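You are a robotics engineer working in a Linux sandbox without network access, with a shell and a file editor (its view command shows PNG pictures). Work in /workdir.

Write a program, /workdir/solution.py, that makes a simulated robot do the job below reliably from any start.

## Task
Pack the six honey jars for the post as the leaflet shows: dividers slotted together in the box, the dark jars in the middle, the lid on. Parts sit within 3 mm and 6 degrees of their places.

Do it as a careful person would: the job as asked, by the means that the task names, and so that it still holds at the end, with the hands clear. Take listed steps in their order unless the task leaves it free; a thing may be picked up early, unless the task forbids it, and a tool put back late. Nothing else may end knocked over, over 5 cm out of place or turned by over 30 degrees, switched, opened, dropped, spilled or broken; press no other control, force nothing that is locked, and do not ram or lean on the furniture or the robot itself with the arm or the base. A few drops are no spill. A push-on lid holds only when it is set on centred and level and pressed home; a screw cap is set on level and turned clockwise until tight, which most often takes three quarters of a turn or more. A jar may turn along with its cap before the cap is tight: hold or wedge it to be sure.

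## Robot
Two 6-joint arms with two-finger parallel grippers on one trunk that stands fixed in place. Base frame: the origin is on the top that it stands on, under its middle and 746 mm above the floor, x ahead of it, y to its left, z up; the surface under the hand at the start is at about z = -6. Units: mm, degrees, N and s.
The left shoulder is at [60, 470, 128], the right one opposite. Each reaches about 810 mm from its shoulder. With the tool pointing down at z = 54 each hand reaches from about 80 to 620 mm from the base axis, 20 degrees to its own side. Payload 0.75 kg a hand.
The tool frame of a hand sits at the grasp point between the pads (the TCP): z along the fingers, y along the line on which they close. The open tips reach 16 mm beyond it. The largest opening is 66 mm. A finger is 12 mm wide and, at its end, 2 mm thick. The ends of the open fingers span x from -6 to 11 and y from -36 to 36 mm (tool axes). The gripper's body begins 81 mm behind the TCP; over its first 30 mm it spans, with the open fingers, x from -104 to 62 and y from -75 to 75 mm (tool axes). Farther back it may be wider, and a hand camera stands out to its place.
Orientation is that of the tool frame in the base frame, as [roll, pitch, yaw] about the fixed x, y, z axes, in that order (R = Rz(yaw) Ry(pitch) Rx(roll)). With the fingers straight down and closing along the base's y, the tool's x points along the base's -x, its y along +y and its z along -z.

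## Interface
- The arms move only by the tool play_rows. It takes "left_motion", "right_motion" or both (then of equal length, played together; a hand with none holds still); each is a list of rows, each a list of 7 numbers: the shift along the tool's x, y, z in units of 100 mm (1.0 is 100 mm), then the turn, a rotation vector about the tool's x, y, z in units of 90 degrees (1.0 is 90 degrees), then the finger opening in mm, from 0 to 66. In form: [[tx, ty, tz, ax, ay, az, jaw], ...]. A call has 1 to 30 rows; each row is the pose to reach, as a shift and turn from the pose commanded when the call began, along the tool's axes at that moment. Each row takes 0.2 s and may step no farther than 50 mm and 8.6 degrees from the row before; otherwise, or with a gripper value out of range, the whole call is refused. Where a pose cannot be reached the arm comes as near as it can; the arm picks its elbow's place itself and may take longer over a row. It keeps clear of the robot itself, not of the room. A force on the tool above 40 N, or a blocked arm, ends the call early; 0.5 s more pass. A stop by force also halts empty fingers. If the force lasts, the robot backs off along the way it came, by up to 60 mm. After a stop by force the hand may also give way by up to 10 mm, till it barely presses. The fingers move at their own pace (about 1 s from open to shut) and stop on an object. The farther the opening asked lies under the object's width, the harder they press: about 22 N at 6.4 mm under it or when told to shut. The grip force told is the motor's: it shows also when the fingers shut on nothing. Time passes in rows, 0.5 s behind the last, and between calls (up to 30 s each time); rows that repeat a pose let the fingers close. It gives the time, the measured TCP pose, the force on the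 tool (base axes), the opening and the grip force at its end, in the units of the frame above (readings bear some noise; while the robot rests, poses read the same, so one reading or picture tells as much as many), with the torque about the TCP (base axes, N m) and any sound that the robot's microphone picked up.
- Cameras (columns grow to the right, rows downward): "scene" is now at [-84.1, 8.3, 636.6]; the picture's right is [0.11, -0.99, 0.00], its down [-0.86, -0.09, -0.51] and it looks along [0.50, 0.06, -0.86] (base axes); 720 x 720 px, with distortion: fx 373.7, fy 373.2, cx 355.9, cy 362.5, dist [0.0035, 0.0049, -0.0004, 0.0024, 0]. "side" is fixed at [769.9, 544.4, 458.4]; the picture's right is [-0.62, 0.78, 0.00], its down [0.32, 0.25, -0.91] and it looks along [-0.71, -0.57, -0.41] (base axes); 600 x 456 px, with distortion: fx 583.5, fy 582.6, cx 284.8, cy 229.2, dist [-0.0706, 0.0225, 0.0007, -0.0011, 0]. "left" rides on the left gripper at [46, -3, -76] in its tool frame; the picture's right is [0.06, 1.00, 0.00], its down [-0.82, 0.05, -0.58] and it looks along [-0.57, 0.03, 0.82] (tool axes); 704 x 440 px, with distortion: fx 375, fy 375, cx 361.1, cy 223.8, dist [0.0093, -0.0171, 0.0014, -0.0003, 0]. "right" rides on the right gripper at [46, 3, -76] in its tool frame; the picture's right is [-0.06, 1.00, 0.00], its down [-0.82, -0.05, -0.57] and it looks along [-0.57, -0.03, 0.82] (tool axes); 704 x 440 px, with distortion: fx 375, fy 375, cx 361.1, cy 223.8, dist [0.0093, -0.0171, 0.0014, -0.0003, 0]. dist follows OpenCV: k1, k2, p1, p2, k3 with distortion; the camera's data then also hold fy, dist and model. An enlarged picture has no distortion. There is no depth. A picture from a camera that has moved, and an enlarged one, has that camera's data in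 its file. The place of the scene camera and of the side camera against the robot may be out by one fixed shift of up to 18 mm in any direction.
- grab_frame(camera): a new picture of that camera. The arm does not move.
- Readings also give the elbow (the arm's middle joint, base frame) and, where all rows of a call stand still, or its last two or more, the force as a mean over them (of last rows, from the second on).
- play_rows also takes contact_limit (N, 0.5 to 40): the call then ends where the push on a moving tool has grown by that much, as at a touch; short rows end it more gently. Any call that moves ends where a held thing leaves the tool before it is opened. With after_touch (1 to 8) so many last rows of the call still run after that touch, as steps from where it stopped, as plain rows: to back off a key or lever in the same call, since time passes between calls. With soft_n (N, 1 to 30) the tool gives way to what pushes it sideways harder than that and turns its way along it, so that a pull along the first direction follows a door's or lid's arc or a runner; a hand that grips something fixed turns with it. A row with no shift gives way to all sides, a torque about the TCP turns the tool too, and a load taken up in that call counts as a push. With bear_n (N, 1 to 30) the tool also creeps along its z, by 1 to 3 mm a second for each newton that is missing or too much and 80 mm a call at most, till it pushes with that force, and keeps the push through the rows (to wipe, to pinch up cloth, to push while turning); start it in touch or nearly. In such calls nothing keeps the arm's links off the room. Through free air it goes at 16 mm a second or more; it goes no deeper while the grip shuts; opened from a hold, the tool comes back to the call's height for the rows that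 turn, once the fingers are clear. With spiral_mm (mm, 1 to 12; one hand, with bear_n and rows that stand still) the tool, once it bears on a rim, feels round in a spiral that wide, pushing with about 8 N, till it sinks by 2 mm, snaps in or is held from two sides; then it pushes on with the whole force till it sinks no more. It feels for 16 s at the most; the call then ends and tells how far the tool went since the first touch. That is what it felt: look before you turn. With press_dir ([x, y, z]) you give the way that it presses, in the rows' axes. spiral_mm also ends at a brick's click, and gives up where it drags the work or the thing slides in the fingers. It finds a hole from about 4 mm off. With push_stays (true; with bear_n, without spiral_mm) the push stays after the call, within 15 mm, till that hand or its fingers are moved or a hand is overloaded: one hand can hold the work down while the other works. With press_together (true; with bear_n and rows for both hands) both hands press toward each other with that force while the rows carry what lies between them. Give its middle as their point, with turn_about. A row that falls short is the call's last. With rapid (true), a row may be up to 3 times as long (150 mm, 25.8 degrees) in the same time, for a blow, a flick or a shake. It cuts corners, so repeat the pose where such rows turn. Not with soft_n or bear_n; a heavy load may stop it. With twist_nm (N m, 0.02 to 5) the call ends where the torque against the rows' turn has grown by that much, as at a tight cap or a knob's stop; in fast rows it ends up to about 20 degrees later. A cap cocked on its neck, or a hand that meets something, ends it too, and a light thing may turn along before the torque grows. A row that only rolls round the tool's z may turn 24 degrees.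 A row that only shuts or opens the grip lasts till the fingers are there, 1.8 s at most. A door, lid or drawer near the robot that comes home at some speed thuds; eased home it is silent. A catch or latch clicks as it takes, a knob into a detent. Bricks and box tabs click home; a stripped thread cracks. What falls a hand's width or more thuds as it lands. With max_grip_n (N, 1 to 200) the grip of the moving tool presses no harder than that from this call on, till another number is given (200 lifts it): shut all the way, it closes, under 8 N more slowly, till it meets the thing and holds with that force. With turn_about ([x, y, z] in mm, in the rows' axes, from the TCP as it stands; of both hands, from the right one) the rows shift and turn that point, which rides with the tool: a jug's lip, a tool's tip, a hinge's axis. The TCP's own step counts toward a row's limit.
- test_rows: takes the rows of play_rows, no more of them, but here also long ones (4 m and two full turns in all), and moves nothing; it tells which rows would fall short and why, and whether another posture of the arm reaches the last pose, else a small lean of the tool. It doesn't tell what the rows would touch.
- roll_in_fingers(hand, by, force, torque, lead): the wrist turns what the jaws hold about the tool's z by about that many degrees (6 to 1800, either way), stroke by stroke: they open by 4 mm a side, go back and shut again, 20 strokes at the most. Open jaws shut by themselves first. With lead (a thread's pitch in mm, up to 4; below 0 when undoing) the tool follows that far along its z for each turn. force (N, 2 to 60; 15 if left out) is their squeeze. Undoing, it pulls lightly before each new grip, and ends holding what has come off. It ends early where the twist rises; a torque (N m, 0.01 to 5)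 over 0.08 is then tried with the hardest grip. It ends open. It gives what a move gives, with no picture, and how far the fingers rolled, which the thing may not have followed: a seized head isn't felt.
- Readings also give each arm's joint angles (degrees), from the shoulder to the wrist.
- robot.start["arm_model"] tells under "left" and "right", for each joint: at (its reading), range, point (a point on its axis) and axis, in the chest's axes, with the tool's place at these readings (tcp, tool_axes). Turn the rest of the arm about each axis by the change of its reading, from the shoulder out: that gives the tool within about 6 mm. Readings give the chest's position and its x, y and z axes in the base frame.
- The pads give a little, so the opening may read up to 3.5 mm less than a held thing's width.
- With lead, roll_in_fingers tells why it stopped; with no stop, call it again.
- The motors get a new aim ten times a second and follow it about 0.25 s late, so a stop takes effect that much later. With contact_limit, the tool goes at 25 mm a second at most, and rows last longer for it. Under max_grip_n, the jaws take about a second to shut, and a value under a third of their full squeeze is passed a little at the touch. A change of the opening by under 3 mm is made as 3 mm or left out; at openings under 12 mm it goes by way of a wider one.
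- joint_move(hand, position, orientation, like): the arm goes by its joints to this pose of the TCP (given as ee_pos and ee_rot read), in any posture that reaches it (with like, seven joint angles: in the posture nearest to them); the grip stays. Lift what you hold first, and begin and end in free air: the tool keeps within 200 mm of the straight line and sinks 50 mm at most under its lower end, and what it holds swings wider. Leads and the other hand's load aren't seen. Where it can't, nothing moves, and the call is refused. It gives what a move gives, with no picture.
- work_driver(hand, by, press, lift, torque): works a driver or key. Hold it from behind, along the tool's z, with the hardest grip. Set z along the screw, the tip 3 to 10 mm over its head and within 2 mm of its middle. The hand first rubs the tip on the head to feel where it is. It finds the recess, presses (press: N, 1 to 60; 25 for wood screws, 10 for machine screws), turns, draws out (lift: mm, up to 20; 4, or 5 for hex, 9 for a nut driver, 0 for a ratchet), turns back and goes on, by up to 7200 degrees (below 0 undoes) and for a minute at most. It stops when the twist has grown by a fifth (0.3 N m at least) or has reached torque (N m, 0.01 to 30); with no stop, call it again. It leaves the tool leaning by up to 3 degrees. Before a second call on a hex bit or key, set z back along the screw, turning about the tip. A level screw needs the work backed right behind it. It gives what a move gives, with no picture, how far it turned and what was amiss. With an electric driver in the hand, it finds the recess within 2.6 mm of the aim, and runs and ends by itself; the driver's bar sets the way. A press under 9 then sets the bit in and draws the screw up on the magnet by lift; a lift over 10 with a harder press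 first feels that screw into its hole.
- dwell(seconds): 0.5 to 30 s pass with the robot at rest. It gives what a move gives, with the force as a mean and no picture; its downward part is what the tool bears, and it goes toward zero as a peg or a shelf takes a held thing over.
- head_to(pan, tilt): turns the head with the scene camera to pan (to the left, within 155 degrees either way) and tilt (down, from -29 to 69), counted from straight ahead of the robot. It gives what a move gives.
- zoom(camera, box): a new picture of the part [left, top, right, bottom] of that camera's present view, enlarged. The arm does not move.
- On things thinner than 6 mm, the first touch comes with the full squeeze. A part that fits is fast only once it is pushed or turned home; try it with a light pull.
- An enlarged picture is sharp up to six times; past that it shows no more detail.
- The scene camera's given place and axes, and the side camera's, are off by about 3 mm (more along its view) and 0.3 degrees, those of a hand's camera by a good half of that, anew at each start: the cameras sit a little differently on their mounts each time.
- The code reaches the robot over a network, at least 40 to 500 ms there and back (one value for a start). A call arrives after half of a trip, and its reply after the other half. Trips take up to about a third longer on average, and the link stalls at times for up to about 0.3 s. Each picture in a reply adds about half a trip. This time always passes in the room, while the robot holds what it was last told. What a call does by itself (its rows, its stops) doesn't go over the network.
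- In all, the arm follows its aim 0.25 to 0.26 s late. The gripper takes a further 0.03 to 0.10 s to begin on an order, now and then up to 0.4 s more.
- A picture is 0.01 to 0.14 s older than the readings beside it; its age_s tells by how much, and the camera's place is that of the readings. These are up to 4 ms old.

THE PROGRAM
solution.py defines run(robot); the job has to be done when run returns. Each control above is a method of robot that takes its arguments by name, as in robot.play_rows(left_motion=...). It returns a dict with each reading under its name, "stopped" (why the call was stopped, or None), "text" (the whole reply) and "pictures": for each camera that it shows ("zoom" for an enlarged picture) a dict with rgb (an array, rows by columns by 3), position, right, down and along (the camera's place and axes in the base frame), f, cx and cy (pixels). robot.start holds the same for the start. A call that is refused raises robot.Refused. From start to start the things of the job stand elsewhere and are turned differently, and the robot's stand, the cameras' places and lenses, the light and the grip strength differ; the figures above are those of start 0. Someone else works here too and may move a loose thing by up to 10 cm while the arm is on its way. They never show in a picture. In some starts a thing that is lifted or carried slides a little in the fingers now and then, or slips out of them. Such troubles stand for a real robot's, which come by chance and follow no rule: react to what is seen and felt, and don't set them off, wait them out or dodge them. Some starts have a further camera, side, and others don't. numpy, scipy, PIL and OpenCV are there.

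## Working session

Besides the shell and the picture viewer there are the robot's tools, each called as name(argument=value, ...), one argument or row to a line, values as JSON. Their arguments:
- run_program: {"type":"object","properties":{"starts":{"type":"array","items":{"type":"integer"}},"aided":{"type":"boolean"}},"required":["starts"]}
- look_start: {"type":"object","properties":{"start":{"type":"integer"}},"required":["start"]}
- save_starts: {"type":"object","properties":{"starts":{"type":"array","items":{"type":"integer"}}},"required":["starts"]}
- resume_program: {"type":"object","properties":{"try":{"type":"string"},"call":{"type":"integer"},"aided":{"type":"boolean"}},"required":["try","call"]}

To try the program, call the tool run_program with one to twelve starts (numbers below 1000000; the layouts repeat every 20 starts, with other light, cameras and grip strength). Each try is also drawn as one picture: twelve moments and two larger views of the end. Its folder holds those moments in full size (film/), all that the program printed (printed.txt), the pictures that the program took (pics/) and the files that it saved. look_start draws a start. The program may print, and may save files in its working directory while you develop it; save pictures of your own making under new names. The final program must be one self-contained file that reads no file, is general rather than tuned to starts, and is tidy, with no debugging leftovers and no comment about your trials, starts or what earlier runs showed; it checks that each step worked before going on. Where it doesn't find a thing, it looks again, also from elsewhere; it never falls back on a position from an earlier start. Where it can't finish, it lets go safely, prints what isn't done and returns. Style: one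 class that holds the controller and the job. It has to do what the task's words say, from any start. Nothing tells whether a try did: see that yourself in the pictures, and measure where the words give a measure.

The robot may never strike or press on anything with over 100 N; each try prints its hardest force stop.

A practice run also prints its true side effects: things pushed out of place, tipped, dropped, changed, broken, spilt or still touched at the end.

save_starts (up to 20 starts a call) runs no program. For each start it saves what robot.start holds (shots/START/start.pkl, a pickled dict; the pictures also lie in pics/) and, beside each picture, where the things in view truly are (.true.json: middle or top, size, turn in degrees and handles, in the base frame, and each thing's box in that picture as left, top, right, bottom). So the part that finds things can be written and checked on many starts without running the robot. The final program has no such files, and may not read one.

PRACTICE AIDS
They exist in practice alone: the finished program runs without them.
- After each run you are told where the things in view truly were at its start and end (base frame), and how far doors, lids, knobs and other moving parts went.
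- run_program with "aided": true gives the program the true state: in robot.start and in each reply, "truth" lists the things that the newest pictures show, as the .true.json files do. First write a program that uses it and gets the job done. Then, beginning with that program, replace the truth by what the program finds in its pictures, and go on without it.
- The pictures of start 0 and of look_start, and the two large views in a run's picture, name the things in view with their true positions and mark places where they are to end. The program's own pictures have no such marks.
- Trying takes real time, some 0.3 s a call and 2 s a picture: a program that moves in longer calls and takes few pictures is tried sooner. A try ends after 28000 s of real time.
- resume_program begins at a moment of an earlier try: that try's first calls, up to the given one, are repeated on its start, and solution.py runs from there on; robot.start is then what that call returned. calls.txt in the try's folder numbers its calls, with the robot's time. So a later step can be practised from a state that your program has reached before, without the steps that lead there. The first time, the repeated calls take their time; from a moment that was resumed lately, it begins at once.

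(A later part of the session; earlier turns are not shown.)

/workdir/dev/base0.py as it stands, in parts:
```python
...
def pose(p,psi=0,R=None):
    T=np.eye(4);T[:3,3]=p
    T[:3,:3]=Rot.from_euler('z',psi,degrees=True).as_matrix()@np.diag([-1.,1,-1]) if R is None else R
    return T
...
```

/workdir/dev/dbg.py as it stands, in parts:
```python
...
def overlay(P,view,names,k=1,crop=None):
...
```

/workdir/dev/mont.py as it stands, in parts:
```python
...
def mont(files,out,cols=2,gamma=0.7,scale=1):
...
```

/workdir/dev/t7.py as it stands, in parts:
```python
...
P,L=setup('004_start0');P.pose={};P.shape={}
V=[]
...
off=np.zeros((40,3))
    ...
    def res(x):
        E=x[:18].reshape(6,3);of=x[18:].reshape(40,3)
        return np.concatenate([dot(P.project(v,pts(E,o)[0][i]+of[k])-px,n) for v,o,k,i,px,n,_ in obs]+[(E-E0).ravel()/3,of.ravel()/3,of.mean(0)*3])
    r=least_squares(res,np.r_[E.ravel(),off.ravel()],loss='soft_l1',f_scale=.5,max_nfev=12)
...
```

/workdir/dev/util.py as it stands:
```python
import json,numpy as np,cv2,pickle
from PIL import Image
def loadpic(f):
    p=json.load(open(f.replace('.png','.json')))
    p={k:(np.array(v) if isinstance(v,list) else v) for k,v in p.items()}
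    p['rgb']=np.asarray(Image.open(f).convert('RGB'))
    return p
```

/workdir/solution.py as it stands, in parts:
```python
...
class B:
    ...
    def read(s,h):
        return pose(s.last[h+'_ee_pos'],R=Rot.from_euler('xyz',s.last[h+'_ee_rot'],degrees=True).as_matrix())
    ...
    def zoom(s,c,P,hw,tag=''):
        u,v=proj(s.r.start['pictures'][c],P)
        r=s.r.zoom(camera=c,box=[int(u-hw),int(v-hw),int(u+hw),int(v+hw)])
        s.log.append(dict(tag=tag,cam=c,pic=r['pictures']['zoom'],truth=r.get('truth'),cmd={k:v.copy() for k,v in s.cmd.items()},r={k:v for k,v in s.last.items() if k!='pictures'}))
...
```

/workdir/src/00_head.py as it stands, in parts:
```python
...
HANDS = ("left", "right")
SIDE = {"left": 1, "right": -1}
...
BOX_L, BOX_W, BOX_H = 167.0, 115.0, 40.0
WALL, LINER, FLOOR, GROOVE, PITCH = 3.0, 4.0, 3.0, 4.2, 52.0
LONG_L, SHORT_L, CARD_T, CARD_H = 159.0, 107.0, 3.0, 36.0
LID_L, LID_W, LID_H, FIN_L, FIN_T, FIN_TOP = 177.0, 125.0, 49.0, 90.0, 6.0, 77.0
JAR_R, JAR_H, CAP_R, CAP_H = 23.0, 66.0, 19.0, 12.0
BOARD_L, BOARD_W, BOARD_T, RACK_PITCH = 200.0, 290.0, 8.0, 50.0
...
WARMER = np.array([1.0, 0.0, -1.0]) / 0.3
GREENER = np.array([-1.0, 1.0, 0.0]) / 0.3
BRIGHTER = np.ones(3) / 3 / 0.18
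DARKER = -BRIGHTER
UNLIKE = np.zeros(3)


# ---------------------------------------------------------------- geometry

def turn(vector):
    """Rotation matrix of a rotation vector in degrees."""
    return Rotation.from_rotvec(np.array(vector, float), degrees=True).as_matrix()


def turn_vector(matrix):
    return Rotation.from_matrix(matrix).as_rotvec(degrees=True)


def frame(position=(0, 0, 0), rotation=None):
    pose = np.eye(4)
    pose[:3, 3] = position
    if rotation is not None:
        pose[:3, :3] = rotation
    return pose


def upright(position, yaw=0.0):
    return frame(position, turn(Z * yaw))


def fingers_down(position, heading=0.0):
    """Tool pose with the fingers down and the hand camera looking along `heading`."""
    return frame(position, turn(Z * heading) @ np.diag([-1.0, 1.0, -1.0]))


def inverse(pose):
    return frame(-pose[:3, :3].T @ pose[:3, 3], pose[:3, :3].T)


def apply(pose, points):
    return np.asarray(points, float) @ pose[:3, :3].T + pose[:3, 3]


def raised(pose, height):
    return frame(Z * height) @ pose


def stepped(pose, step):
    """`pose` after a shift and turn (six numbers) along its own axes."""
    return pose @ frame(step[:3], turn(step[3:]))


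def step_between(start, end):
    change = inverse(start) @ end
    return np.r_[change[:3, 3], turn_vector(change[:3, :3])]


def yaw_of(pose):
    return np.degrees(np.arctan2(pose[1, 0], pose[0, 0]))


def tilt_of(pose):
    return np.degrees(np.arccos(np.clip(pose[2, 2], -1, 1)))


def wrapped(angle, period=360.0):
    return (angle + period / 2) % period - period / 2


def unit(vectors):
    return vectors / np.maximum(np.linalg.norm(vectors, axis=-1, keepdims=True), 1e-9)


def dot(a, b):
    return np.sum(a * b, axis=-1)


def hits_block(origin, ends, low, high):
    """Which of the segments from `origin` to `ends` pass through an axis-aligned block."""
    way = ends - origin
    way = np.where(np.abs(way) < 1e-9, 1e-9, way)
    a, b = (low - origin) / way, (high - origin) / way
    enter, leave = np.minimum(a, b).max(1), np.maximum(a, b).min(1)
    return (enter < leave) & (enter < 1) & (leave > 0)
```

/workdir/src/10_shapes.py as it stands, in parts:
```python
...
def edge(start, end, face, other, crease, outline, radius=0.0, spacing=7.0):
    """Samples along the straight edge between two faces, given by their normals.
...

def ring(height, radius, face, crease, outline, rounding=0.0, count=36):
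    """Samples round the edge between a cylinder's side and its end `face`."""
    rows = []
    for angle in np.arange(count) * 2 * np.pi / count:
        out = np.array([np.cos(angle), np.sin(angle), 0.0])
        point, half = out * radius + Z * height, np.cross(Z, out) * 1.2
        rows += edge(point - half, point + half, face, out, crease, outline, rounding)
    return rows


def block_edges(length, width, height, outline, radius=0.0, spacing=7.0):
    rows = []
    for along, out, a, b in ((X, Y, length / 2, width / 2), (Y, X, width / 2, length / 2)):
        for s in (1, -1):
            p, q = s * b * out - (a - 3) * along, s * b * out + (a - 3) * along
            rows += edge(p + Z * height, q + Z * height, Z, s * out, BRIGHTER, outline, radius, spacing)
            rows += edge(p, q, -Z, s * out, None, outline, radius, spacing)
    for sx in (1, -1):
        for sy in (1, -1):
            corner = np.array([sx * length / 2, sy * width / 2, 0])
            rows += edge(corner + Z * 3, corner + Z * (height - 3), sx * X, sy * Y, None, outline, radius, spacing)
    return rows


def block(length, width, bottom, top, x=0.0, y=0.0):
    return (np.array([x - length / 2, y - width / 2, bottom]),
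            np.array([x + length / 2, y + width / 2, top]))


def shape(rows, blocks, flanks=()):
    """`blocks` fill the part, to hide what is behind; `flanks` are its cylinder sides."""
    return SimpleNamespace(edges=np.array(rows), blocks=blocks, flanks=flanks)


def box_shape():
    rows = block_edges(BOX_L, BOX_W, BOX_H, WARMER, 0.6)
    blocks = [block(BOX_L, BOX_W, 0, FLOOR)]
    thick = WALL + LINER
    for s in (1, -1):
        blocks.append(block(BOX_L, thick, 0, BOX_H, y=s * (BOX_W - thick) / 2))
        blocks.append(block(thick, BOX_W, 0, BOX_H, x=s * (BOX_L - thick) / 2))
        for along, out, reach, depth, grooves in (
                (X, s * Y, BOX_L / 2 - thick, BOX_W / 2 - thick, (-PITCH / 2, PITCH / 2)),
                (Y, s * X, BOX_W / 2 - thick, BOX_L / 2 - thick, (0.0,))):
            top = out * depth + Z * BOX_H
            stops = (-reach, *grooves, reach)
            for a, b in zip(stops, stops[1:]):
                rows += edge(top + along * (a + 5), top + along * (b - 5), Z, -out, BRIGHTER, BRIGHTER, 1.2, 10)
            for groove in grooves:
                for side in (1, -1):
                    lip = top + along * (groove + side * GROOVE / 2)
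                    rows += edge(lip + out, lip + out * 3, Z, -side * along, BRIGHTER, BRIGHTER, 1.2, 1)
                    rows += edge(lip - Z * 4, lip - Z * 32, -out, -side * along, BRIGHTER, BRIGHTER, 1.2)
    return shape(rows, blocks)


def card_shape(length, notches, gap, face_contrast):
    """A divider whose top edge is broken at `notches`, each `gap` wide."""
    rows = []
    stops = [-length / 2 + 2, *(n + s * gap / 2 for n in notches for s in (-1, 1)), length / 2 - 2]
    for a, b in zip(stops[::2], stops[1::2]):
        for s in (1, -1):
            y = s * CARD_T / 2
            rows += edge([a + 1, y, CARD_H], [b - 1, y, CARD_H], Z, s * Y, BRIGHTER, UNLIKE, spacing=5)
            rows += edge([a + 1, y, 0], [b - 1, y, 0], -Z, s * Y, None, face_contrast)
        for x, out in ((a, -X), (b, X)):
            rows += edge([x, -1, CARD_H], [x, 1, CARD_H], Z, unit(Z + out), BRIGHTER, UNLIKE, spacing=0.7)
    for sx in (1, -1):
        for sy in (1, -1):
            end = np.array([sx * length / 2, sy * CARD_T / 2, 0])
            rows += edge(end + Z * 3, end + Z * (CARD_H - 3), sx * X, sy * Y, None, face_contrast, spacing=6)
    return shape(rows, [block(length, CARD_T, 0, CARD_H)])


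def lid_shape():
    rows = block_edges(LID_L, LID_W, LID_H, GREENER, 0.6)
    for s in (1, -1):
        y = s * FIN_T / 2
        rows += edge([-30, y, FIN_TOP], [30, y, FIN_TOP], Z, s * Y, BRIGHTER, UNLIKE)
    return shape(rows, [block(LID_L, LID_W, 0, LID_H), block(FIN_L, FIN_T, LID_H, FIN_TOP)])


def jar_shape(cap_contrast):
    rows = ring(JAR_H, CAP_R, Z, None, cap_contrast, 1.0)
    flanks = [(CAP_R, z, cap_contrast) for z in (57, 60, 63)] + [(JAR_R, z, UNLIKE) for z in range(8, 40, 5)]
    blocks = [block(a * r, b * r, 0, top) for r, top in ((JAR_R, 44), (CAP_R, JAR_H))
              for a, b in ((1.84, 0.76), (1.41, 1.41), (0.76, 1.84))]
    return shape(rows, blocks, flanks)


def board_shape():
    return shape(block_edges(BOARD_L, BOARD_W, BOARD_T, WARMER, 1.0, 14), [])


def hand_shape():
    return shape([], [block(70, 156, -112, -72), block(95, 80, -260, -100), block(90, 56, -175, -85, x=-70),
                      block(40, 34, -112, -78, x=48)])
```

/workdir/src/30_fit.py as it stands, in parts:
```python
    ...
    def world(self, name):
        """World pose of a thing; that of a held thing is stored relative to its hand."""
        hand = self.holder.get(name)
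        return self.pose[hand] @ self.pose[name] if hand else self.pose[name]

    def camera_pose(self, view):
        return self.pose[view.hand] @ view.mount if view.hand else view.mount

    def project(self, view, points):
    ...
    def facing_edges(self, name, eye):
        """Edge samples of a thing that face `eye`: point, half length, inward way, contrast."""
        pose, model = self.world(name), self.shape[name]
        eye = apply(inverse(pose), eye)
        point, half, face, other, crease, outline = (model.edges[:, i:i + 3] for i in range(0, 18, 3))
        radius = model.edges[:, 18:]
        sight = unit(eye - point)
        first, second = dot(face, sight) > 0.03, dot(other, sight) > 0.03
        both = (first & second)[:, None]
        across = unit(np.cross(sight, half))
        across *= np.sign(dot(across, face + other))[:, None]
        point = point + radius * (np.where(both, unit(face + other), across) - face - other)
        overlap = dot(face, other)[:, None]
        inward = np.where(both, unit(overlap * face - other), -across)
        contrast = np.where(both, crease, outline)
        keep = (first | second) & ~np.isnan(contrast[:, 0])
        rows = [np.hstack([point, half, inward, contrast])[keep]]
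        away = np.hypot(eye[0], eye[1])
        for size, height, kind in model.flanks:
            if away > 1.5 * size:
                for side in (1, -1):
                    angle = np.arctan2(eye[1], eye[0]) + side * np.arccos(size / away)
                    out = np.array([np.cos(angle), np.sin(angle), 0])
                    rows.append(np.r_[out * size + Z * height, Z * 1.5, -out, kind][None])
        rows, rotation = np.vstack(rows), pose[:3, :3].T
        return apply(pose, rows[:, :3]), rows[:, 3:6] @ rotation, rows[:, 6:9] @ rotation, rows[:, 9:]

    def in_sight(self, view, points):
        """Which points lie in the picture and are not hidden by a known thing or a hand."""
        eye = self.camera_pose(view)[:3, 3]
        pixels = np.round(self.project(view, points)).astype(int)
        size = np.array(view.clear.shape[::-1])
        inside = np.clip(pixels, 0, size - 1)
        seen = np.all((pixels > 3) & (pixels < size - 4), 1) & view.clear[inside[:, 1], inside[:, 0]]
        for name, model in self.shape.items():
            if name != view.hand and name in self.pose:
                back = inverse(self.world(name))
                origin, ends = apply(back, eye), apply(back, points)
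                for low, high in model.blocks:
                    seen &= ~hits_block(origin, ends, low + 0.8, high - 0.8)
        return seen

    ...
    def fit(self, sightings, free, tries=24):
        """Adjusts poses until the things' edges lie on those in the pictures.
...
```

```bash
cd /workdir/dev; sed -i 's/(E-E0).ravel()\/3/(E-E0).ravel()*1.5/; s/of.mean(0)\*3/of.mean(0)*10/; s/^for p in\[.*$//' t7.py; cat >> t7.py <<'EOF'
M=np.array([v.mount[:3,3] for v,_,_ in V[:40]])
for j in(0,1):
    print(M[j::2].mean(0),M[j::2].std(0),off[j::2].mean(0),off[j::2].std(0),(M-off)[j::2].std(0),np.std([turn_vector(v.mount[:3,:3]@V[j][0].mount[:3,:3].T) for v,_,_ in V[j:40:2]],0))
print([tuple(v.centre) for v,_,_ in V[:6:2]])
ims=[]
for v,o,k in V[:6]+V[41:44]:
    P.pose['f']=frame(off[k]);ims.append(overlay(P,v,['f'],1.5,(150,110,580,260)))
mont(ims,'/workdir/pics/m1.png',3,.7,.8)
EOF
python3 t7.py | tail -12
```

```text
 0.2457188019243117 [ 0.03 -0.43 -0.01] [1.9  0.89 1.53] 0.9364697802197802
[[6.5, 1.3, 21.8], [14.7, 18.6, -18.5], [-2.1, 0.1, 16.7], [-23.2, 5.9, -41.9], [5.7, 0.1, 16.8], [-2.6, 0.1, 16.7]] [[-2.32 -0.89  1.88]
 [-0.7   0.43 -0.98]
 [ 1.32 -0.86 -1.03]
 [-3.27  0.94  0.7 ]
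 [ 1.04  0.35 -1.1 ]
 [-1.06 -0.43  1.86]] [0.96 1.   1.   0.86 0.98 0.98 0.91 0.82 0.98 1.   0.88 0.82 0.95 0.95 0.98 1.   0.98 0.89 0.96 0.79 1.   0.96 0.95 0.95 0.98 0.8  0.91 0.95 0.98 1.   1.   0.95 0.79 0.96 1.   0.96 0.91 0.86 0.91
 0.98 0.96 0.88 0.95 0.95 0.96 0.88 0.95 0.95 0.96 0.88 0.95 0.95]
[ 45.9   -3.21 -76.77] [0.19 0.16 0.16] [-0.75 -0.53 -0.05] [1.55 0.89 1.61] [1.53 0.93 1.61] [0.05 0.06 0.05]
[ 46.7    2.19 -75.46] [0.16 0.14 0.11] [ 0.81 -0.34  0.04] [1.91 0.87 1.44] [1.89 0.85 1.44] [0.05 0.06 0.06]
[(np.float64(361.1), np.float64(223.8)), (np.float64(361.1), np.float64(223.8)), (np.float64(361.1), np.float64(223.8))]
```

View /workdir/pics/m1.png

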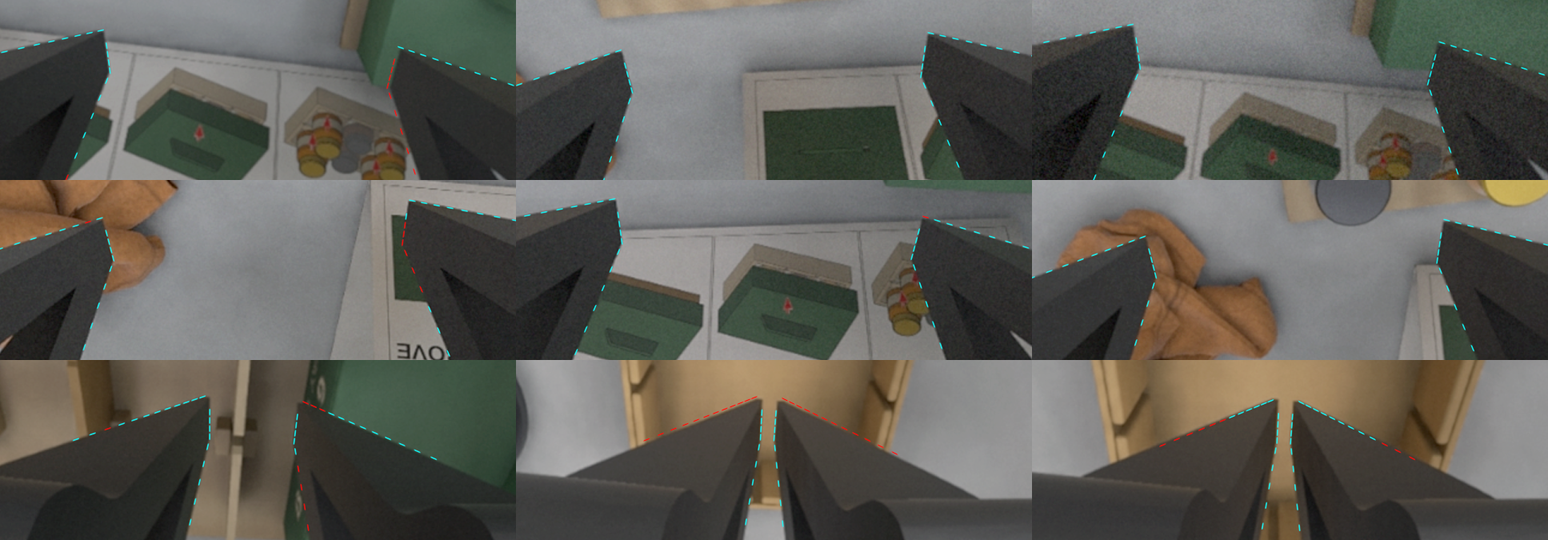

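```bash
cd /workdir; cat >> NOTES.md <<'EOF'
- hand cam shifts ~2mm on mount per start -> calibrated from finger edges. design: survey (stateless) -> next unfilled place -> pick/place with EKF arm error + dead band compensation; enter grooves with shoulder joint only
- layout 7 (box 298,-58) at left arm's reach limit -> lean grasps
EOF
python3 - <<'EOF'
import re
p='/workdir/src/00_head.py';s=open(p).read()
s=s.replace("23.0, 66.0, 19.0, 12.0","23.0, 66.0, 19.2, 13.0")
s=s.replace('''UNLIKE = np.zeros(3)
''','''UNLIKE = np.zeros(3)

# Colours relative to the grey top: mean and spread of log brightness, log R/B and log G/R.
COLOURS = {
    "card": ((-0.5, 0.88, -0.31), (0.8, 0.2, 0.08)),
    "wood": ((-0.25, 0.5, -0.18), (0.6, 0.12, 0.08)),
    "green": ((-0.9, -0.05, 0.39), (0.8, 0.25, 0.15)),
    "gold": ((0.0, 1.15, -0.2), (0.6, 0.25, 0.08)),
    "black": ((-0.9, -0.04, 0.0), (0.45, 0.15, 0.08)),
    "label": ((-0.35, 0.33, -0.11), (0.35, 0.15, 0.08)),
    "amber": ((-0.75, 1.45, -0.46), (0.5, 0.45, 0.12)),
    "brown": ((-1.3, 0.5, -0.28), (0.5, 0.4, 0.18)),
    "grey": ((-0.1, 0.0, 0.0), (0.7, 0.15, 0.08)),
}

# The hand, in tool axes. A finger's y counts from its pad.
FINGER_WEDGE = np.array([[7, 0, 17], [7, 2, 16], [-2, 0, 17], [16, 25, -32], [16, 6, -32], [-27, 7, -52],
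                         [-2, 20, -55]], float)
FINGER_KNUCKLE = np.array([[23, 8, -43], [23, 27, -42], [20, 34, -44], [14, 36, -47], [1, 39, -57],
                           [3, 7, -57]], float)
FINGER_OUTLINE = (((7.3, 3.0, 17.8), (14.7, 18.6, -18.5), X),
                  ((-2.1, 0.1, 16.7), (-23.2, 5.9, -41.9), -Y),
                  ((5.7, 0.1, 16.8), (-2.6, 0.1, 16.7), -Y))
HAND_BLOCKS = (((-32, -78, -112), (32, 78, -68)), ((-45, -40, -215), (35, 40, -100)),
               ((-112, -25, -160), (-30, 25, -85)), ((30, -14, -112), (64, 14, -76)))
JOINTS = [0, 1, 3, 4, 5, 6]
SHOULDER, ELBOW, WRIST_ROLL = 1, 2, 5
''')
s=s.replace('''def yaw_of''','''def gap_between(start, end):
    """Shift and turn from one pose to another, along the axes they are given in."""
    return np.r_[end[:3, 3] - start[:3, 3], turn_vector(end[:3, :3] @ start[:3, :3].T)]


def yaw_of''')
s=s.replace('''def hits_block''','''def corners(low, high):
    return np.array([[x, y, z] for x in (low[0], high[0]) for y in (low[1], high[1])
                     for z in (low[2], high[2])], float)


def hits_block''')
s=s.replace('''    return Rotation.from_rotvec(np.array(vector, float), degrees=True).as_matrix()''','''    return cv2.Rodrigues(np.radians(np.array(vector, float)))[0]''')
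open(p,'w').write(s)

p='/workdir/src/10_shapes.py';s=open(p).read()
a=s.index('def ring(');b=s.index('def block_edges')
s=s[:a]+'''def compass(count):
    angles = np.arange(count) * 2 * np.pi / count
    return np.c_[np.cos(angles), np.sin(angles), np.zeros(count)]


def ring(height, radius, slopes, crease, outline, rounding=0.0):
    """Samples round a circular edge; `slopes` are the elevations of its faces' normals."""
    rows = []
    for out in compass(40):
        point, half = out * radius + Z * height, np.cross(Z, out) * 1.2
        face, other = (out * np.cos(s) + Z * np.sin(s) for s in np.radians(slopes))
        rows += edge(point - half, point + half, face, other, crease, outline, rounding)
    return rows


'''+s[b:]
a=s.index('def shape(');b=s.index('def box_shape')
s=s[:a]+'''def border(length, width, height):
    """Points round a level rectangle."""
    steps = np.linspace(-0.5, 0.5, 6)[:-1]
    half = [[t * length, -width / 2] for t in steps] + [[length / 2, t * width] for t in steps]
    return np.array([[s * x, s * y, height] for x, y in half for s in (1, -1)])


def patch(points, colour, normals=Z, present=True):
    """Surface points that show a colour (or, with `present` false, must not show it)."""
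    return SimpleNamespace(points=points, normals=np.broadcast_to(normals, points.shape), colour=colour,
                           present=present)


def shape(rows, blocks=(), patches=(), flanks=()):
    """A part's looks: `blocks` fill it, to hide what is behind; `flanks` are cylinder sides."""
    return SimpleNamespace(edges=np.array(rows), blocks=blocks, patches=patches, flanks=flanks)


'''+s[b:]
s=s.replace('''    return shape(rows, blocks)


def card''','''    patches = [patch(border(BOX_L - 8, BOX_W - 8, BOX_H), "card"),
               patch(border(BOX_L + 28, BOX_W + 28, BOX_H / 2), "card", present=False)]
    return shape(rows, blocks, patches)


def card''')
s=s.replace('def card_shape(length, notches, gap, face_contrast):','def card_shape(length, notches):').replace('face_contrast','UNLIKE').replace('gap / 2','(GROOVE / 2 + 2)').replace('`notches`, each `gap` wide.','`notches`.')
s=s[:s.index('def lid_shape')]+'''def lid_shape():
    rows = block_edges(LID_L, LID_W, LID_H, GREENER, 0.6)
    for s in (1, -1):
        y = s * FIN_T / 2
        rows += edge([-30, y, FIN_TOP], [30, y, FIN_TOP], Z, s * Y, BRIGHTER, None)
    patches = [patch(border(LID_L - 10, LID_W - 10, LID_H), "green"),
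               patch(border(LID_L + 40, LID_W + 40, LID_H / 2), "green", present=False)]
    return shape(rows, [block(LID_L, LID_W, 0, LID_H), block(FIN_L, FIN_T, LID_H, FIN_TOP)], patches)


def jar_shape(cap, honey, against_label):
    rows = ring(JAR_H, CAP_R, (90, 0), None, UNLIKE, 1.2) + ring(JAR_H - CAP_H, CAP_R, (-90, 0), None, UNLIKE)
    rows += ring(34, JAR_R, (2, -2), against_label, None) + ring(14, JAR_R, (-2, 2), against_label, None)
    flanks = [(CAP_R, z) for z in (56, 59, 62)] + [(JAR_R, z) for z in range(10, 40, 5)]
    blocks = [block(a * r, b * r, 0, top) for r, top in ((JAR_R, 44), (CAP_R, JAR_H))
              for a, b in ((1.84, 0.76), (1.41, 1.41), (0.76, 1.84))]
    out = compass(12)
    patches = [patch(np.vstack([out * 15 + Z * JAR_H, out * CAP_R + Z * 60]), cap, np.vstack([[Z] * 12, out])),
               patch(out * JAR_R + Z * 24, "label", out), patch(out * JAR_R + Z * 43, honey, out)]
    return shape(rows, blocks, patches, flanks)


def board_shape():
    patches = [patch(border(BOARD_L - 12, BOARD_W - 12, BOARD_T), "grey", present=False),
               patch(border(BOARD_L - 12, BOARD_W - 12, BOARD_T), "wood"),
               patch(border(BOARD_L + 14, BOARD_W + 14, BOARD_T), "wood", present=False)]
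    return shape(block_edges(BOARD_L, BOARD_W, BOARD_T, WARMER, 1.0, 14), patches=patches)


def fingers_shape(opening, eye):
    """The outline of both fingers as the hand's own camera, at `eye`, sees it."""
    rows = []
    for mirror in (np.array([1, 1, 1]), np.array([1, -1, 1])):
        for start, end, out in FINGER_OUTLINE:
            start, end = (start + Y * opening / 2) * mirror, (end + Y * opening / 2) * mirror
            across = unit(np.cross(eye - start, end - start))
            towards = unit(np.cross(end - start, across))
            across = across * np.sign(across @ (out * mirror))
            rows += edge(start, end, unit(across + towards), unit(across - towards), None, DARKER / 2, spacing=3)
    return shape(rows)


SHAPES = {
    "box": box_shape(),
    "board": board_shape(),
    "long": card_shape(LONG_L, (-PITCH / 2, PITCH / 2)),
    "short": card_shape(SHORT_L, (0.0,)),
    "dark": jar_shape("black", "brown", DARKER),
    "light": jar_shape("gold", "amber", WARMER),
    "lid": lid_shape(),
}
CARDS, JARS = ("long", "short"), ("dark", "light")

# Where each part belongs, in the box's frame and in the leaflet's order.
PLACES = {
    "long divider": upright([0, 0, FLOOR]),
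    "short divider 1": upright([-PITCH / 2, 0, FLOOR], 90),
    "short divider 2": upright([PITCH / 2, 0, FLOOR], 90),
    "dark jar 1": upright([0, PITCH / 2, FLOOR]),
    "dark jar 2": upright([0, -PITCH / 2, FLOOR]),
    "light jar 1": upright([PITCH, PITCH / 2, FLOOR]),
    "light jar 2": upright([PITCH, -PITCH / 2, FLOOR]),
    "light jar 3": upright([-PITCH, PITCH / 2, FLOOR]),
    "light jar 4": upright([-PITCH, -PITCH / 2, FLOOR]),
    "lid on top": upright([0, 0, FLOOR + JAR_H + WALL - LID_H]),
}


def kind_of(name):
    return name.split()[0]


'''
open(p,'w').write(s)

p='/workdir/src/30_fit.py';s=open(p).read()
s=s.replace("for size, height, kind in model.flanks","for size, height in model.flanks").replace("-out, kind]","-out, UNLIKE]")
s=s.replace('''        for name, model in self.shape.items():
            if name != view.hand and name in self.pose:
                back = inverse(self.world(name))
                origin, ends = apply(back, eye), apply(back, points)
                for low, high in model.blocks:
                    seen &= ~hits_block(origin, ends, low + 0.8, high - 0.8)
''','''        for name, model in self.shape.items():
            back = inverse(self.world(name))
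            origin, ends = apply(back, eye), apply(back, points)
            for low, high in model.blocks:
                seen &= ~hits_block(origin, ends, low + 0.8, high - 0.8)
''')
s=s.replace('''        """World pose of a thing; that of a held thing is stored relative to its hand."""
        hand = self.holder.get(name)
        return self.pose[hand] @ self.pose[name] if hand else self.pose[name]
''','''        """World pose of a thing; one in a hand or in the box is stored relative to that."""
        holder = self.holder.get(name)
        return self.pose[holder] @ self.pose[name] if holder else self.pose[name]

    def remember(self, name, pose, holder=None, model=None):
        self.pose[name] = inverse(self.pose[holder]) @ pose if holder else pose
        self.shape[name], self.holder[name] = model or SHAPES[kind_of(name)], holder

    def forget(self, *names):
        for name in names:
            for table in (self.pose, self.shape, self.holder):
                table.pop(name, None)
''')
open(p,'w').write(s)
EOF
cat > src/20_class.py <<'EOF'
class HoneyPacker:
    """The controller and the job. A step that goes wrong raises RuntimeError and is tried anew."""

    def __init__(self, robot):
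        self.robot = robot
        self.reading = robot.start
        self.random = np.random.default_rng(0)
        self.pose, self.shape, self.holder, self.covariance = {}, {}, {}, {}
        self.white = {}
        self.overview = None
        self.packed = set()
        self.arm = {hand: self.new_arm(hand) for hand in HANDS}
        self.take_reading(robot.start)

EOF
cat > src/25_arm.py <<'EOF'
    # ------------------------------------------------------------ arm model

    def new_arm(self, hand):
        """An arm's state. Its error has four parts of six numbers: joint offsets, sag per
        lever, the shift and turn of the world against the base, and a local remainder."""
        model = self.robot.start["arm_model"][hand]
        chest = np.array(self.robot.start["chest position"])
        spread = np.r_[1, 1, 1, 3, 3, 3, 0, 0.6, 0.5, 1, 0.7, 0, 11, 11, 7, 0.3, 0.3, 0.3, REMAINDER]
        return SimpleNamespace(
            zero=np.array(model["at"])[JOINTS], limits=np.array(model["range"])[JOINTS],
            points=np.array(model["point"])[JOINTS] + chest, axes=unit(np.array(model["axis"])[JOINTS]),
            tool=frame(model["tcp"] + chest, Rotation.from_matrix(np.transpose(model["tool_axes"])).as_matrix()),
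            error=np.zeros(24), covariance=np.diag(spread ** 2.0), calibrated=False, mount=None,
            aim=self.read_pose(hand), jaw=OPEN, joints=None, lag=np.zeros(6), slack=np.ones(6), way=np.zeros(6))

    def read_pose(self, hand):
        rotation = Rotation.from_euler("xyz", self.reading[f"{hand}_ee_rot"], degrees=True)
        return frame(self.reading[f"{hand}_ee_pos"], rotation.as_matrix())

    def width(self, hand):
        return self.reading[f"{hand}_gripper_width"]

    def forward(self, hand, joints):
        """Tool pose, its Jacobian (per degree) and the joints' places for a perfect arm."""
        arm, pose = self.arm[hand], np.eye(4)
        axes, points = np.zeros((2, 6, 3))
        for i, (axis, point, angle) in enumerate(zip(arm.axes, arm.points, joints - arm.zero)):
            axes[i], points[i] = pose[:3, :3] @ axis, apply(pose, point)
            rotation = turn(axis * angle)
            pose = pose @ frame(point - rotation @ point, rotation)
        pose = pose @ arm.tool
        return pose, np.vstack([np.radians(np.cross(axes, pose[:3, 3] - points)).T, axes.T]), points

    def true_pose(self, hand, joints):
        """World pose of the tool at these joint readings, and its Jacobian."""
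        offset, sag, shift, remainder = self.arm[hand].error.reshape(4, 6)
        lever = self.forward(hand, joints)[1][2] / 10
        pose, jacobian, _ = self.forward(hand, joints + offset + sag * lever)
        pose = frame(shift[:3], turn(shift[3:])) @ pose
        return frame(pose[:3, 3] + remainder[:3], turn(remainder[3:]) @ pose[:3, :3]), jacobian

    def solve(self, hand, target, joints, model):
        """Joint angles near `joints` at which `model` gives the pose `target`, or None."""
        joints = np.array(joints, float)
        for _ in range(25):
            pose, jacobian = model(hand, joints)[:2]
            gap = gap_between(pose, target)
            if np.abs(gap).max() < 0.005:
                return joints
            step = np.linalg.solve(jacobian.T @ jacobian + 1e-4 * np.eye(6), jacobian.T @ gap)
            joints += step * min(1, 25 / np.abs(step).max())
            joints[ELBOW] = max(joints[ELBOW], 3)
        return None

    def joints_for(self, hand, target):
        """Joint readings that bring the tool to a world pose, or None if it is out of reach."""
        arm = self.arm[hand]
        out = target[:3, 3] - 200 * target[:3, 2] - arm.points[0]
        azimuth = np.degrees(np.arctan2(out[1], out[0]))
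        roll = wrapped(np.degrees(np.arctan2(-target[0, 1], target[1, 1])) - azimuth)
        joints = self.solve(hand, target, [-SIDE[hand] * azimuth, 5, 95, 0, 75, SIDE[hand] * roll], self.true_pose)
        if joints is None:
            return None
        joints[WRIST_ROLL] = wrapped(joints[WRIST_ROLL])
        inside = np.all((joints > arm.limits[:, 0] + 4) & (joints < arm.limits[:, 1] - 4))
        return joints if inside and joints[ELBOW] > STRETCHED else None

    def take_reading(self, reply):
        self.reading = reply
        for hand, arm in self.arm.items():
            joints = np.array(reply[f"{hand}_joint angles"])[JOINTS]
            pose, jacobian, _ = self.forward(hand, joints)
            gap = gap_between(pose, self.read_pose(hand))
            arm.joints = joints + np.linalg.solve(jacobian.T @ jacobian + np.eye(6), jacobian.T @ gap)
            if hand in self.pose:
                travel = gap_between(self.pose[hand], self.true_pose(hand, arm.joints)[0])
                fade = np.r_[np.ones(18), np.full(6, np.exp(-np.linalg.norm(travel * [1, 1, 1, 3, 3, 3]) / 200))]
                arm.error = arm.error * fade
                arm.covariance = arm.covariance * np.outer(fade, fade)
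                arm.covariance[18:, 18:] += np.diag((1 - fade[18:] ** 2) * REMAINDER ** 2)
            self.pose[hand] = self.true_pose(hand, arm.joints)[0]

    def error_effect(self, hand):
        """How the tool's pose, along its own axes, depends on the arm's error."""
        pose, jacobian = self.true_pose(hand, self.arm[hand].joints)
        shift = np.eye(6)
        shift[:3, 3:] = np.radians(np.cross(np.eye(3), pose[:3, 3])).T
        effect = np.hstack([jacobian, jacobian * jacobian[2] / 10, shift, np.eye(6)])
        return np.kron(np.eye(2), pose[:3, :3].T) @ effect

    def hand_doubt(self, hand):
        effect = self.error_effect(hand)
        return np.sqrt(np.diag(effect @ self.arm[hand].covariance @ effect.T) + REMAINDER ** 2)

    def learn_error(self, hand, doubt):
        """Kalman update of the arm's error from the hand pose just fitted with prior `doubt`."""
        arm, effect = self.arm[hand], self.error_effect(hand)
        surprise = step_between(self.true_pose(hand, arm.joints)[0], self.pose[hand])
        sharpness = np.linalg.inv(self.covariance[hand])
        information = sharpness - np.diag(doubt ** -2.0)
        soften = np.linalg.inv(np.eye(6) + information * (REMAINDER / 8) ** 2)
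        information, evidence = soften @ information, soften @ sharpness @ surprise
        shared = arm.covariance @ effect.T
        gain = shared @ np.linalg.inv(np.eye(6) + information @ effect @ shared)
        arm.error = arm.error + gain @ evidence
        covariance = arm.covariance - gain @ information @ shared.T
        arm.covariance = (covariance + covariance.T) / 2
        self.pose[hand] = self.true_pose(hand, arm.joints)[0]

    # ------------------------------------------------------------ motion

    def play(self, hand, aims, jaw=None):
        """Sends aims (poses in the frame of the readings) as rows."""
        arm = self.arm[hand]
        arm.jaw = arm.jaw if jaw is None else float(np.clip(jaw, 0, OPEN))
        path = [arm.aim]
        for aim in aims:
            start, step = path[-1], step_between(path[-1], aim)
            count = int(max(np.linalg.norm(step[:3]) / 48, np.linalg.norm(step[3:]) / 8)) + 1
            path += [stepped(start, step * (i + 1) / count) for i in range(count)]
        for first in range(1, len(path), 18):
            part = path[first:first + 18]
            rows = [[*(step_between(arm.aim, aim) / ROW_UNITS).tolist(), arm.jaw] for aim in part]
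            self.take_reading(self.robot.play_rows(**{f"{hand}_motion": rows}))
            arm.aim = part[-1]
            if self.reading["stopped"]:
                arm.aim = self.read_pose(hand)
                arm.lag, arm.way = np.zeros(6), np.zeros(6)
                raise RuntimeError(f"the {hand} hand was stopped: {self.reading['stopped']}")

    def friction(self, hand, joints):
        """How far each joint's aim has to lead before the joint moves."""
        lever = abs(self.forward(hand, joints)[1][2, SHOULDER])
        return self.arm[hand].slack * [0.17, 0.13 * lever, 0.55, 0.2, 0.18, 0.15]

    def drive(self, hand, path, jaw=None, free_air=True):
        """Takes the joints along `path`, each aim leading by that joint's friction.

        In free air, the lead that was really needed is noted for the next move.
        """
        arm = self.arm[hand]
        start = before = arm.joints
        way, aims = np.zeros(6), []
        for joints in path:
            moving = np.abs(joints - before) > 0.02
            way, before = np.where(moving, np.sign(joints - before), way), np.where(moving, joints, before)
            friction = self.friction(hand, joints)
            asked = joints + arm.lag + np.where(way != 0, way, 0.5 * arm.way) * friction
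            aims.append(self.forward(hand, asked)[0])
        self.play(hand, aims, jaw)
        if free_air:
            short = np.where(way != 0, np.clip(path[-1] - arm.joints, -1, 1), 0)
            stuck = (way != 0) & (np.abs(arm.joints - start) < 0.03)
            short = short + stuck * way * 0.1 * friction
            turned = way * arm.way < 0
            arm.slack = np.clip(arm.slack * (1 + turned * way * 0.3 * short / friction), 0.6, 1.6)
            arm.lag = arm.lag + short - way * (self.friction(hand, path[-1]) - friction)
        arm.way = np.where(way != 0, way, arm.way)

    def move(self, hand, *targets, jaw=None, pace=35.0, free_air=True):
        """Takes the tool in straight lines through world poses, at `pace` mm a row."""
        path, start = [self.arm[hand].joints], self.pose[hand]
        for target in targets:
            goal = self.joints_for(hand, target)
            if goal is None:
                raise RuntimeError(f"the {hand} hand cannot reach {np.round(target[:3, 3])}")
            spin = SIDE[hand] * ((goal - path[-1])[WRIST_ROLL] - (goal - path[-1])[0])
            lean = turn_vector(turn(-Z * spin) @ target[:3, :3] @ start[:3, :3].T)
            shift = target[:3, 3] - start[:3, 3]
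            count = int(max(np.linalg.norm(shift), 5 * np.linalg.norm(lean + Z * spin)) / pace) + 1
            shares = np.arange(1, count + 1) / count
            if target is targets[-1]:
                shares = np.r_[shares[:-1], 1 - 0.4 / count, 1 - 0.1 / count, 1, 1]
            for t in shares:
                pose = frame(start[:3, 3] + t * shift, turn(Z * spin * t) @ turn(lean * t) @ start[:3, :3])
                path.append(self.solve(hand, pose, path[-1], self.true_pose))
                if path[-1] is None:
                    raise RuntimeError(f"the {hand} hand finds no way to {np.round(target[:3, 3])}")
            start = target
        self.drive(hand, path[1:], jaw, free_air)

    def settle(self, hand, target, tolerance, name=None, rounds=12):
        """Creeps till the tool, or the held thing `name`, is within `tolerance` of a pose."""
        arm, tolerance = self.arm[hand], np.array(tolerance, float)
        for _ in range(rounds):
            pose = self.world(name or hand)
            miss = step_between(pose, target) / tolerance
            self.log("settle", miss * tolerance, arm.lag, arm.slack)  # DEV
            if np.abs(miss).max() < 1:
                return True
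            jacobian = self.true_pose(hand, arm.joints)[1]
            jacobian[:3] += np.radians(np.cross(jacobian[3:].T, pose[:3, 3] - self.pose[hand][:3, 3])).T
            effect = np.kron(np.eye(2), pose[:3, :3].T) @ jacobian / tolerance[:, None]
            # Each joint that moves adds its own scatter, so only those that pay are used.
            scatter = np.sum((effect * (0.04 + 0.08 * self.friction(hand, arm.joints))) ** 2, 0)
            options = []
            for choice in range(1, 64):
                used = (choice >> np.arange(6)) & 1
                part = effect * used
                step = np.linalg.solve(part.T @ part + 0.02 * np.eye(6), part.T @ miss)
                options.append((np.sum((miss - part @ step) ** 2) + scatter @ used, choice, step))
            self.drive(hand, [arm.joints + min(options)[2]] * 2)
        return False

    def set_jaw(self, hand, opening, rows=5):
        self.play(hand, [self.arm[hand].aim] * rows, opening)

    def park(self, hand):
        """Takes a hand up and aside, out of the scene camera's view of the work."""
        home = fingers_down([250, SIDE[hand] * 400, 210], -SIDE[hand] * 50)
        if np.linalg.norm(home[:3, 3] - self.pose[hand][:3, 3]) > 50:
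            self.move(hand, home, pace=45)

EOF
sed -i 's/^SHOULDER, ELBOW, WRIST_ROLL = 1, 2, 5/&\nSTRETCHED = 20.0  # elbow angle under which the arm counts as out of reach\nOPEN = 66.0\nROW_UNITS = np.array([100, 100, 100, 90, 90, 90])\nREMAINDER = np.array([0.8, 0.8, 0.8, 0.25, 0.25, 0.25])  # pose error that the arm model leaves/' src/00_head.py
cat > src/40_see.py <<'EOF'
    # ------------------------------------------------------------ pictures

    def view_of(self, picture, hand=None):
        """A picture with its camera model, scaled to the grey top and with the robot masked."""
        axes = np.transpose([picture["right"], picture["down"], picture["along"]])
        mount = frame(picture["position"], Rotation.from_matrix(axes).as_matrix())
        if hand:
            if self.arm[hand].mount is None:
                self.arm[hand].mount = inverse(self.read_pose(hand)) @ mount
            mount = self.arm[hand].mount
        image = np.asarray(picture["rgb"], np.float32)
        view = SimpleNamespace(hand=hand, mount=mount, centre=np.array([picture["cx"], picture["cy"]]),
                               focal=np.array([picture["f"], picture.get("fy", picture["f"])]),
                               dist=np.array(picture.get("dist", np.zeros(5)), float), maps={})
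        if hand or "scene" not in self.white:
            smooth = cv2.blur(image, (5, 5))
            if hand:
                colours = smooth[::6, ::6].reshape(-1, 3)
            else:
                top = np.mgrid[-100:380:8, -320:320:8, 0:1].reshape(3, 1, -1).T
                colours = cv2.remap(smooth, self.project(view, top).astype(np.float32), None, cv2.INTER_NEAREST)[:, 0]
            level = colours.mean(1)
            grey = (np.ptp(colours, axis=1) < 0.25 * level) & (level > 0.6 * np.percentile(level, 80))
            self.white[hand or "scene"] = (np.median(colours[grey], 0) if grey.sum() > 50 and not hand
                                           else np.full(3, max(np.percentile(level, 85), 20)))
        view.image = (image / self.white[hand or "scene"]).astype(np.float32)
        view.clear = ~(self.finger_mask(view) if hand else self.arm_mask(view))
        return view

    def cover(self, view, hulls):
        mask = np.zeros(view.image.shape[:2], np.uint8)
        for points in hulls:
            pixels = np.clip(self.project(view, points), -9000, 9000).astype(np.int32)
            cv2.fillConvexPoly(mask, cv2.convexHull(pixels), 1)
        return mask

    def finger_hulls(self, hand):
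        return [apply(self.pose[hand], (part + Y * self.width(hand) / 2) * [1, side, 1])
                for part in (FINGER_WEDGE, FINGER_KNUCKLE) for side in (1, -1)]

    def finger_mask(self, view):
        mask = self.cover(view, self.finger_hulls(view.hand))
        smooth = cv2.blur(view.image, (5, 5))
        black = (smooth.max(2) < 0.4) & (np.ptp(smooth, axis=2) < 0.06)
        mask |= cv2.dilate(mask, np.ones((15, 15))) & black
        return cv2.dilate(mask, np.ones((7, 7))) > 0

    def arm_mask(self, view):
        hulls, cube = [], corners([-32] * 3, [32] * 3)
        for hand in HANDS:
            tool, _, points = self.forward(hand, self.arm[hand].joints)
            points = points + self.pose[hand][:3, 3] - tool[:3, 3]
            hulls += [np.vstack([cube + points[a], cube + points[b]]) for a, b in ((1, 2), (2, 4))]
            hulls += [apply(self.pose[hand], corners(*part)) for part in HAND_BLOCKS] + self.finger_hulls(hand)
        return cv2.dilate(self.cover(view, hulls), np.ones((9, 9))) > 0

    def hand_view(self, hand):
        return self.view_of(self.robot.grab_frame(camera=hand)["pictures"][hand], hand)

    def close_view(self, points, margin):
        """An enlarged scene picture of `points`, with `margin` mm round them."""
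        points = np.reshape(points, (-1, 1, 3)) + compass(8) * margin
        pixels = self.project(self.overview, points).reshape(-1, 2)
        size = np.array(self.overview.clear.shape[::-1])
        half = int(np.clip(np.ptp(pixels, axis=0).max() / 2, size.min() / 12, size.min() / 2))
        u, v = np.clip((pixels.min(0) + pixels.max(0)) / 2, half, size - half).astype(int).tolist()
        reply = self.robot.zoom(camera="scene", box=[u - half, v - half, u + half, v + half])
        return self.view_of(reply["pictures"]["zoom"])

    def box_view(self):
        return self.close_view(apply(self.pose["box"], corners(*block(BOX_L, BOX_W, 0, 75))), 18)

    # ------------------------------------------------------------ finding things

    def colour_map(self, view, colour):
        if colour not in view.maps:
            logs = np.log(cv2.GaussianBlur(view.image, (0, 0), 0.4 + view.focal[0] / 1200) + 0.04)
            traits = np.dstack([logs.mean(2), logs[..., 0] - logs[..., 2], logs[..., 1] - logs[..., 0]])
            mean, spread = COLOURS[colour]
            distance = np.sum(((traits - mean) / spread) ** 2, 2)
            view.maps[colour] = (1 / (1 + (distance / 3.5) ** 3)).astype(np.float32)
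        return view.maps[colour]

    def likeness(self, view, kind, rotation, positions):
        """How well the picture's colours agree (0 to 1) with a part at each of `positions`."""
        positions = np.reshape(positions, (-1, 3))
        sight = unit(self.camera_pose(view)[:3, 3] - positions)
        score = np.ones(len(positions))
        for spot in SHAPES[kind].patches:
            pixels = self.project(view, positions[:, None] + spot.points @ rotation.T).astype(np.float32)
            match = cv2.remap(self.colour_map(view, spot.colour), pixels, None, cv2.INTER_LINEAR)
            facing = np.maximum(sight @ rotation @ spot.normals.T, 0) ** 2 + 1e-6
            share = dot(match, facing) / facing.sum(1)
            score *= share if spot.present else 1 - share
        return score

    def candidates(self, view, kind, rest, yaws, step, apart, count):
        """The likeliest poses, by colour, of a part that rests as in the pose `rest`."""
        grid = np.mgrid[-20:580:step, -480:480:step, 0:1].reshape(3, -1).T + Z * rest[2, 3]
        spot = SHAPES[kind].patches[kind == "board"]
        reach = np.linalg.norm(spot.points, axis=1).max() * view.focal[0] / 600
        far = cv2.distanceTransform((self.colour_map(view, spot.colour) < 0.5).astype(np.uint8), cv2.DIST_L2, 3)
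        pixels = np.round(self.project(view, grid)).astype(int)
        inside = np.all((pixels >= 0) & (pixels < far.shape[::-1]), 1)
        grid = grid[inside][far[pixels[inside, 1], pixels[inside, 0]] < reach]
        if not len(grid):
            return []
        turned = [upright(-Z * rest[2, 3], yaw) @ rest for yaw in yaws]
        scores = np.hstack([[self.likeness(view, kind, pose[:3, :3], part + pose[:3, 3]) for pose in turned]
                            for part in np.array_split(grid, len(grid) // 4000 + 1)])
        found = []
        while len(found) < count and scores.max() > 0.08:
            i, j = np.unravel_index(scores.argmax(), scores.shape)
            self.log("candidate", kind, grid[j], yaws[i], scores[i, j])  # DEV
            found.append(frame(grid[j]) @ turned[i])
            scores[:, np.linalg.norm(grid - grid[j], axis=1) < apart] = 0
        return found

    def confirm(self, view, name, pose, doubt, holder=None, least=0.6):
        """Fits a part near `pose` and keeps it in mind if its edges are really there."""
        self.remember(name, pose, holder)
        share, count = self.fit([(view, [name])], {name: doubt})[view.hand or "scene", name]
        if share < least or count < 12:
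            self.forget(name)
        return name in self.pose

    def level(self):
        """Height of the top that everything stands on."""
        return self.pose["box"][2, 3]

    def find_box(self):
        """Locates the box, where it was last or anywhere else; returns a close view of it."""
        last = self.pose.get("box")
        if last is not None:
            view = self.box_view()
            if self.confirm(view, "box", last, [4, 4, 0.1, 0.02, 0.02, 3]):
                return view
        self.forget(*PLACES)
        rest = upright([0, 0, 0 if last is None else last[2, 3]])
        for guess in self.candidates(self.overview, "box", rest, range(0, 180, 10), 7, 40, 4):
            self.remember("box", guess)
            view = self.box_view()
            if self.confirm(view, "box", guess, [7, 7, 9, 0.3, 0.3, 5], least=0.45):
                return view
        raise RuntimeError("the box is not to be seen")

    def find_jars(self, kind, wanted):
        """Locates loose jars of a kind, standing or lying."""
        names = []
        standing = upright([0, 0, self.level() + BOARD_T])
        lying = frame([-JAR_H / 2, 0, self.level() + JAR_R + 2], turn(Y * 90))
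        for rest, yaws, doubt in ((standing, [0], [4, 4, 4, 0.2, 0.2, 0]),
                                  (lying, range(0, 360, 20), [4, 4, 4, 10, 1, 0])):
            if len(names) == wanted:
                break
            guesses = [guess for guess in self.candidates(self.overview, kind, rest, yaws, 4, 35, 8)
                       if not self.taken(guess)][:wanted - len(names) + 1]
            view = None
            for guess in guesses:
                middle = apply(guess, Z * JAR_H / 2)
                if len(names) == wanted or self.taken(guess):
                    continue
                if view is None or not self.in_frame(view, middle + compass(8) * 45):
                    near = [apply(g, Z * JAR_H / 2) for g in guesses if np.linalg.norm(g[:3, 3] - middle) < 210]
                    view = self.close_view(near, 55)
                name = f"{kind} loose {len(names)}"
                if self.confirm(view, name, guess, doubt, least=0.5):
                    names.append(name)
        return names

    def in_frame(self, view, points):
        pixels = self.project(view, points)
        return np.all((pixels > 0) & (pixels < view.clear.shape[::-1]))

    def taken(self, jar_pose):
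        """Whether a jar that is already known is at this pose."""
        middle = Z * JAR_H / 2
        return any(np.linalg.norm(apply(self.world(name), middle) - apply(jar_pose, middle)) < 38
                   for name in self.shape if kind_of(name) in JARS)

    def find_lid(self):
        rest = upright([0, 0, self.level() + BOARD_T])
        for guess in self.candidates(self.overview, "lid", rest, range(0, 180, 10), 7, 40, 2):
            view = self.close_view(apply(guess, border(LID_L, LID_W, LID_H / 2)), 35)
            if self.confirm(view, "lid loose", guess, [7, 7, 6, 1, 1, 5]):
                return ["lid loose"]
        return []

    def find_cards(self):
        """Locates the dividers that stand in the holders on their board."""
        names = []
        for guess in self.candidates(self.overview, "board", upright([0, 0, self.level()]), range(0, 180, 6), 8, 60, 3):
            view = self.close_view(apply(guess, border(BOARD_L, BOARD_W, BOARD_T)), 10)
            if self.confirm(view, "board", guess, [8, 8, 1, 0.2, 0.2, 4], least=0.45):
                break
        else:
            return names
        board = self.pose["board"] @ upright([0, 0, BOARD_T], 0 if self.pose["board"][0, 1] > 0 else 180)
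        for slot, kind in enumerate(("long", "short", "short")):
            name = f"{kind} loose {slot}"
            if self.confirm(view, name, board @ frame([0, -5 - RACK_PITCH * slot, 0]), [6, 1, 0.5, 1, 0.1, 0.5]):
                names.append(name)
        return names

EOF
cat > src/50_job.py <<'EOF'
    # ------------------------------------------------------------ looking

    def survey(self):
        """With the hands aside, finds the box and sees which places in it are filled."""
        for hand in HANDS:
            self.park(hand)
        self.overview = self.view_of(self.robot.grab_frame(camera="scene")["pictures"]["scene"])
        self.forget(*(name for name in self.shape if name != "box" and name not in PLACES))
        view = self.find_box()
        for name in reversed(PLACES):
            kind, pose = kind_of(name), self.pose["box"] @ PLACES[name]
            if "lid on top" in self.packed and kind != "lid":
                break
            self.forget(name)
            self.packed.discard(name)
            if kind not in CARDS and self.likeness(view, kind, pose[:3, :3], pose[:3, 3], 1)[0] < 0.4:
                continue
            doubt = [0.7, 0.4, 1.5, 0.7, 1, 0.3] if kind in CARDS else [1.5, 1.5, 2, 1, 1, kind == "lid"]
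            if self.confirm(view, name, pose, doubt, "box", least=0.5):
                miss = step_between(PLACES[name], self.pose[name])
                self.log("in box", name, miss)  # DEV
                if np.linalg.norm(miss[:3]) < 3 and np.linalg.norm(miss[3:]) < 4:
                    self.packed.add(name)

    def calibrate(self, hand):
        """First look with a hand: where its camera sits, and how far the arm is off."""
        arm, side = self.arm[hand], SIDE[hand]
        for aside, height in ((130, 170), (90, 140), (170, 200)):
            middle = self.pose["box"][:3, 3]
            spot = [max(middle[0], 170), middle[1] + side * aside, self.level() + height]
            self.move(hand, fingers_down(spot, -side * 90), jaw=OPEN)
            picture = self.robot.grab_frame(camera=hand)["pictures"][hand]
            view = self.view_of(picture, hand)
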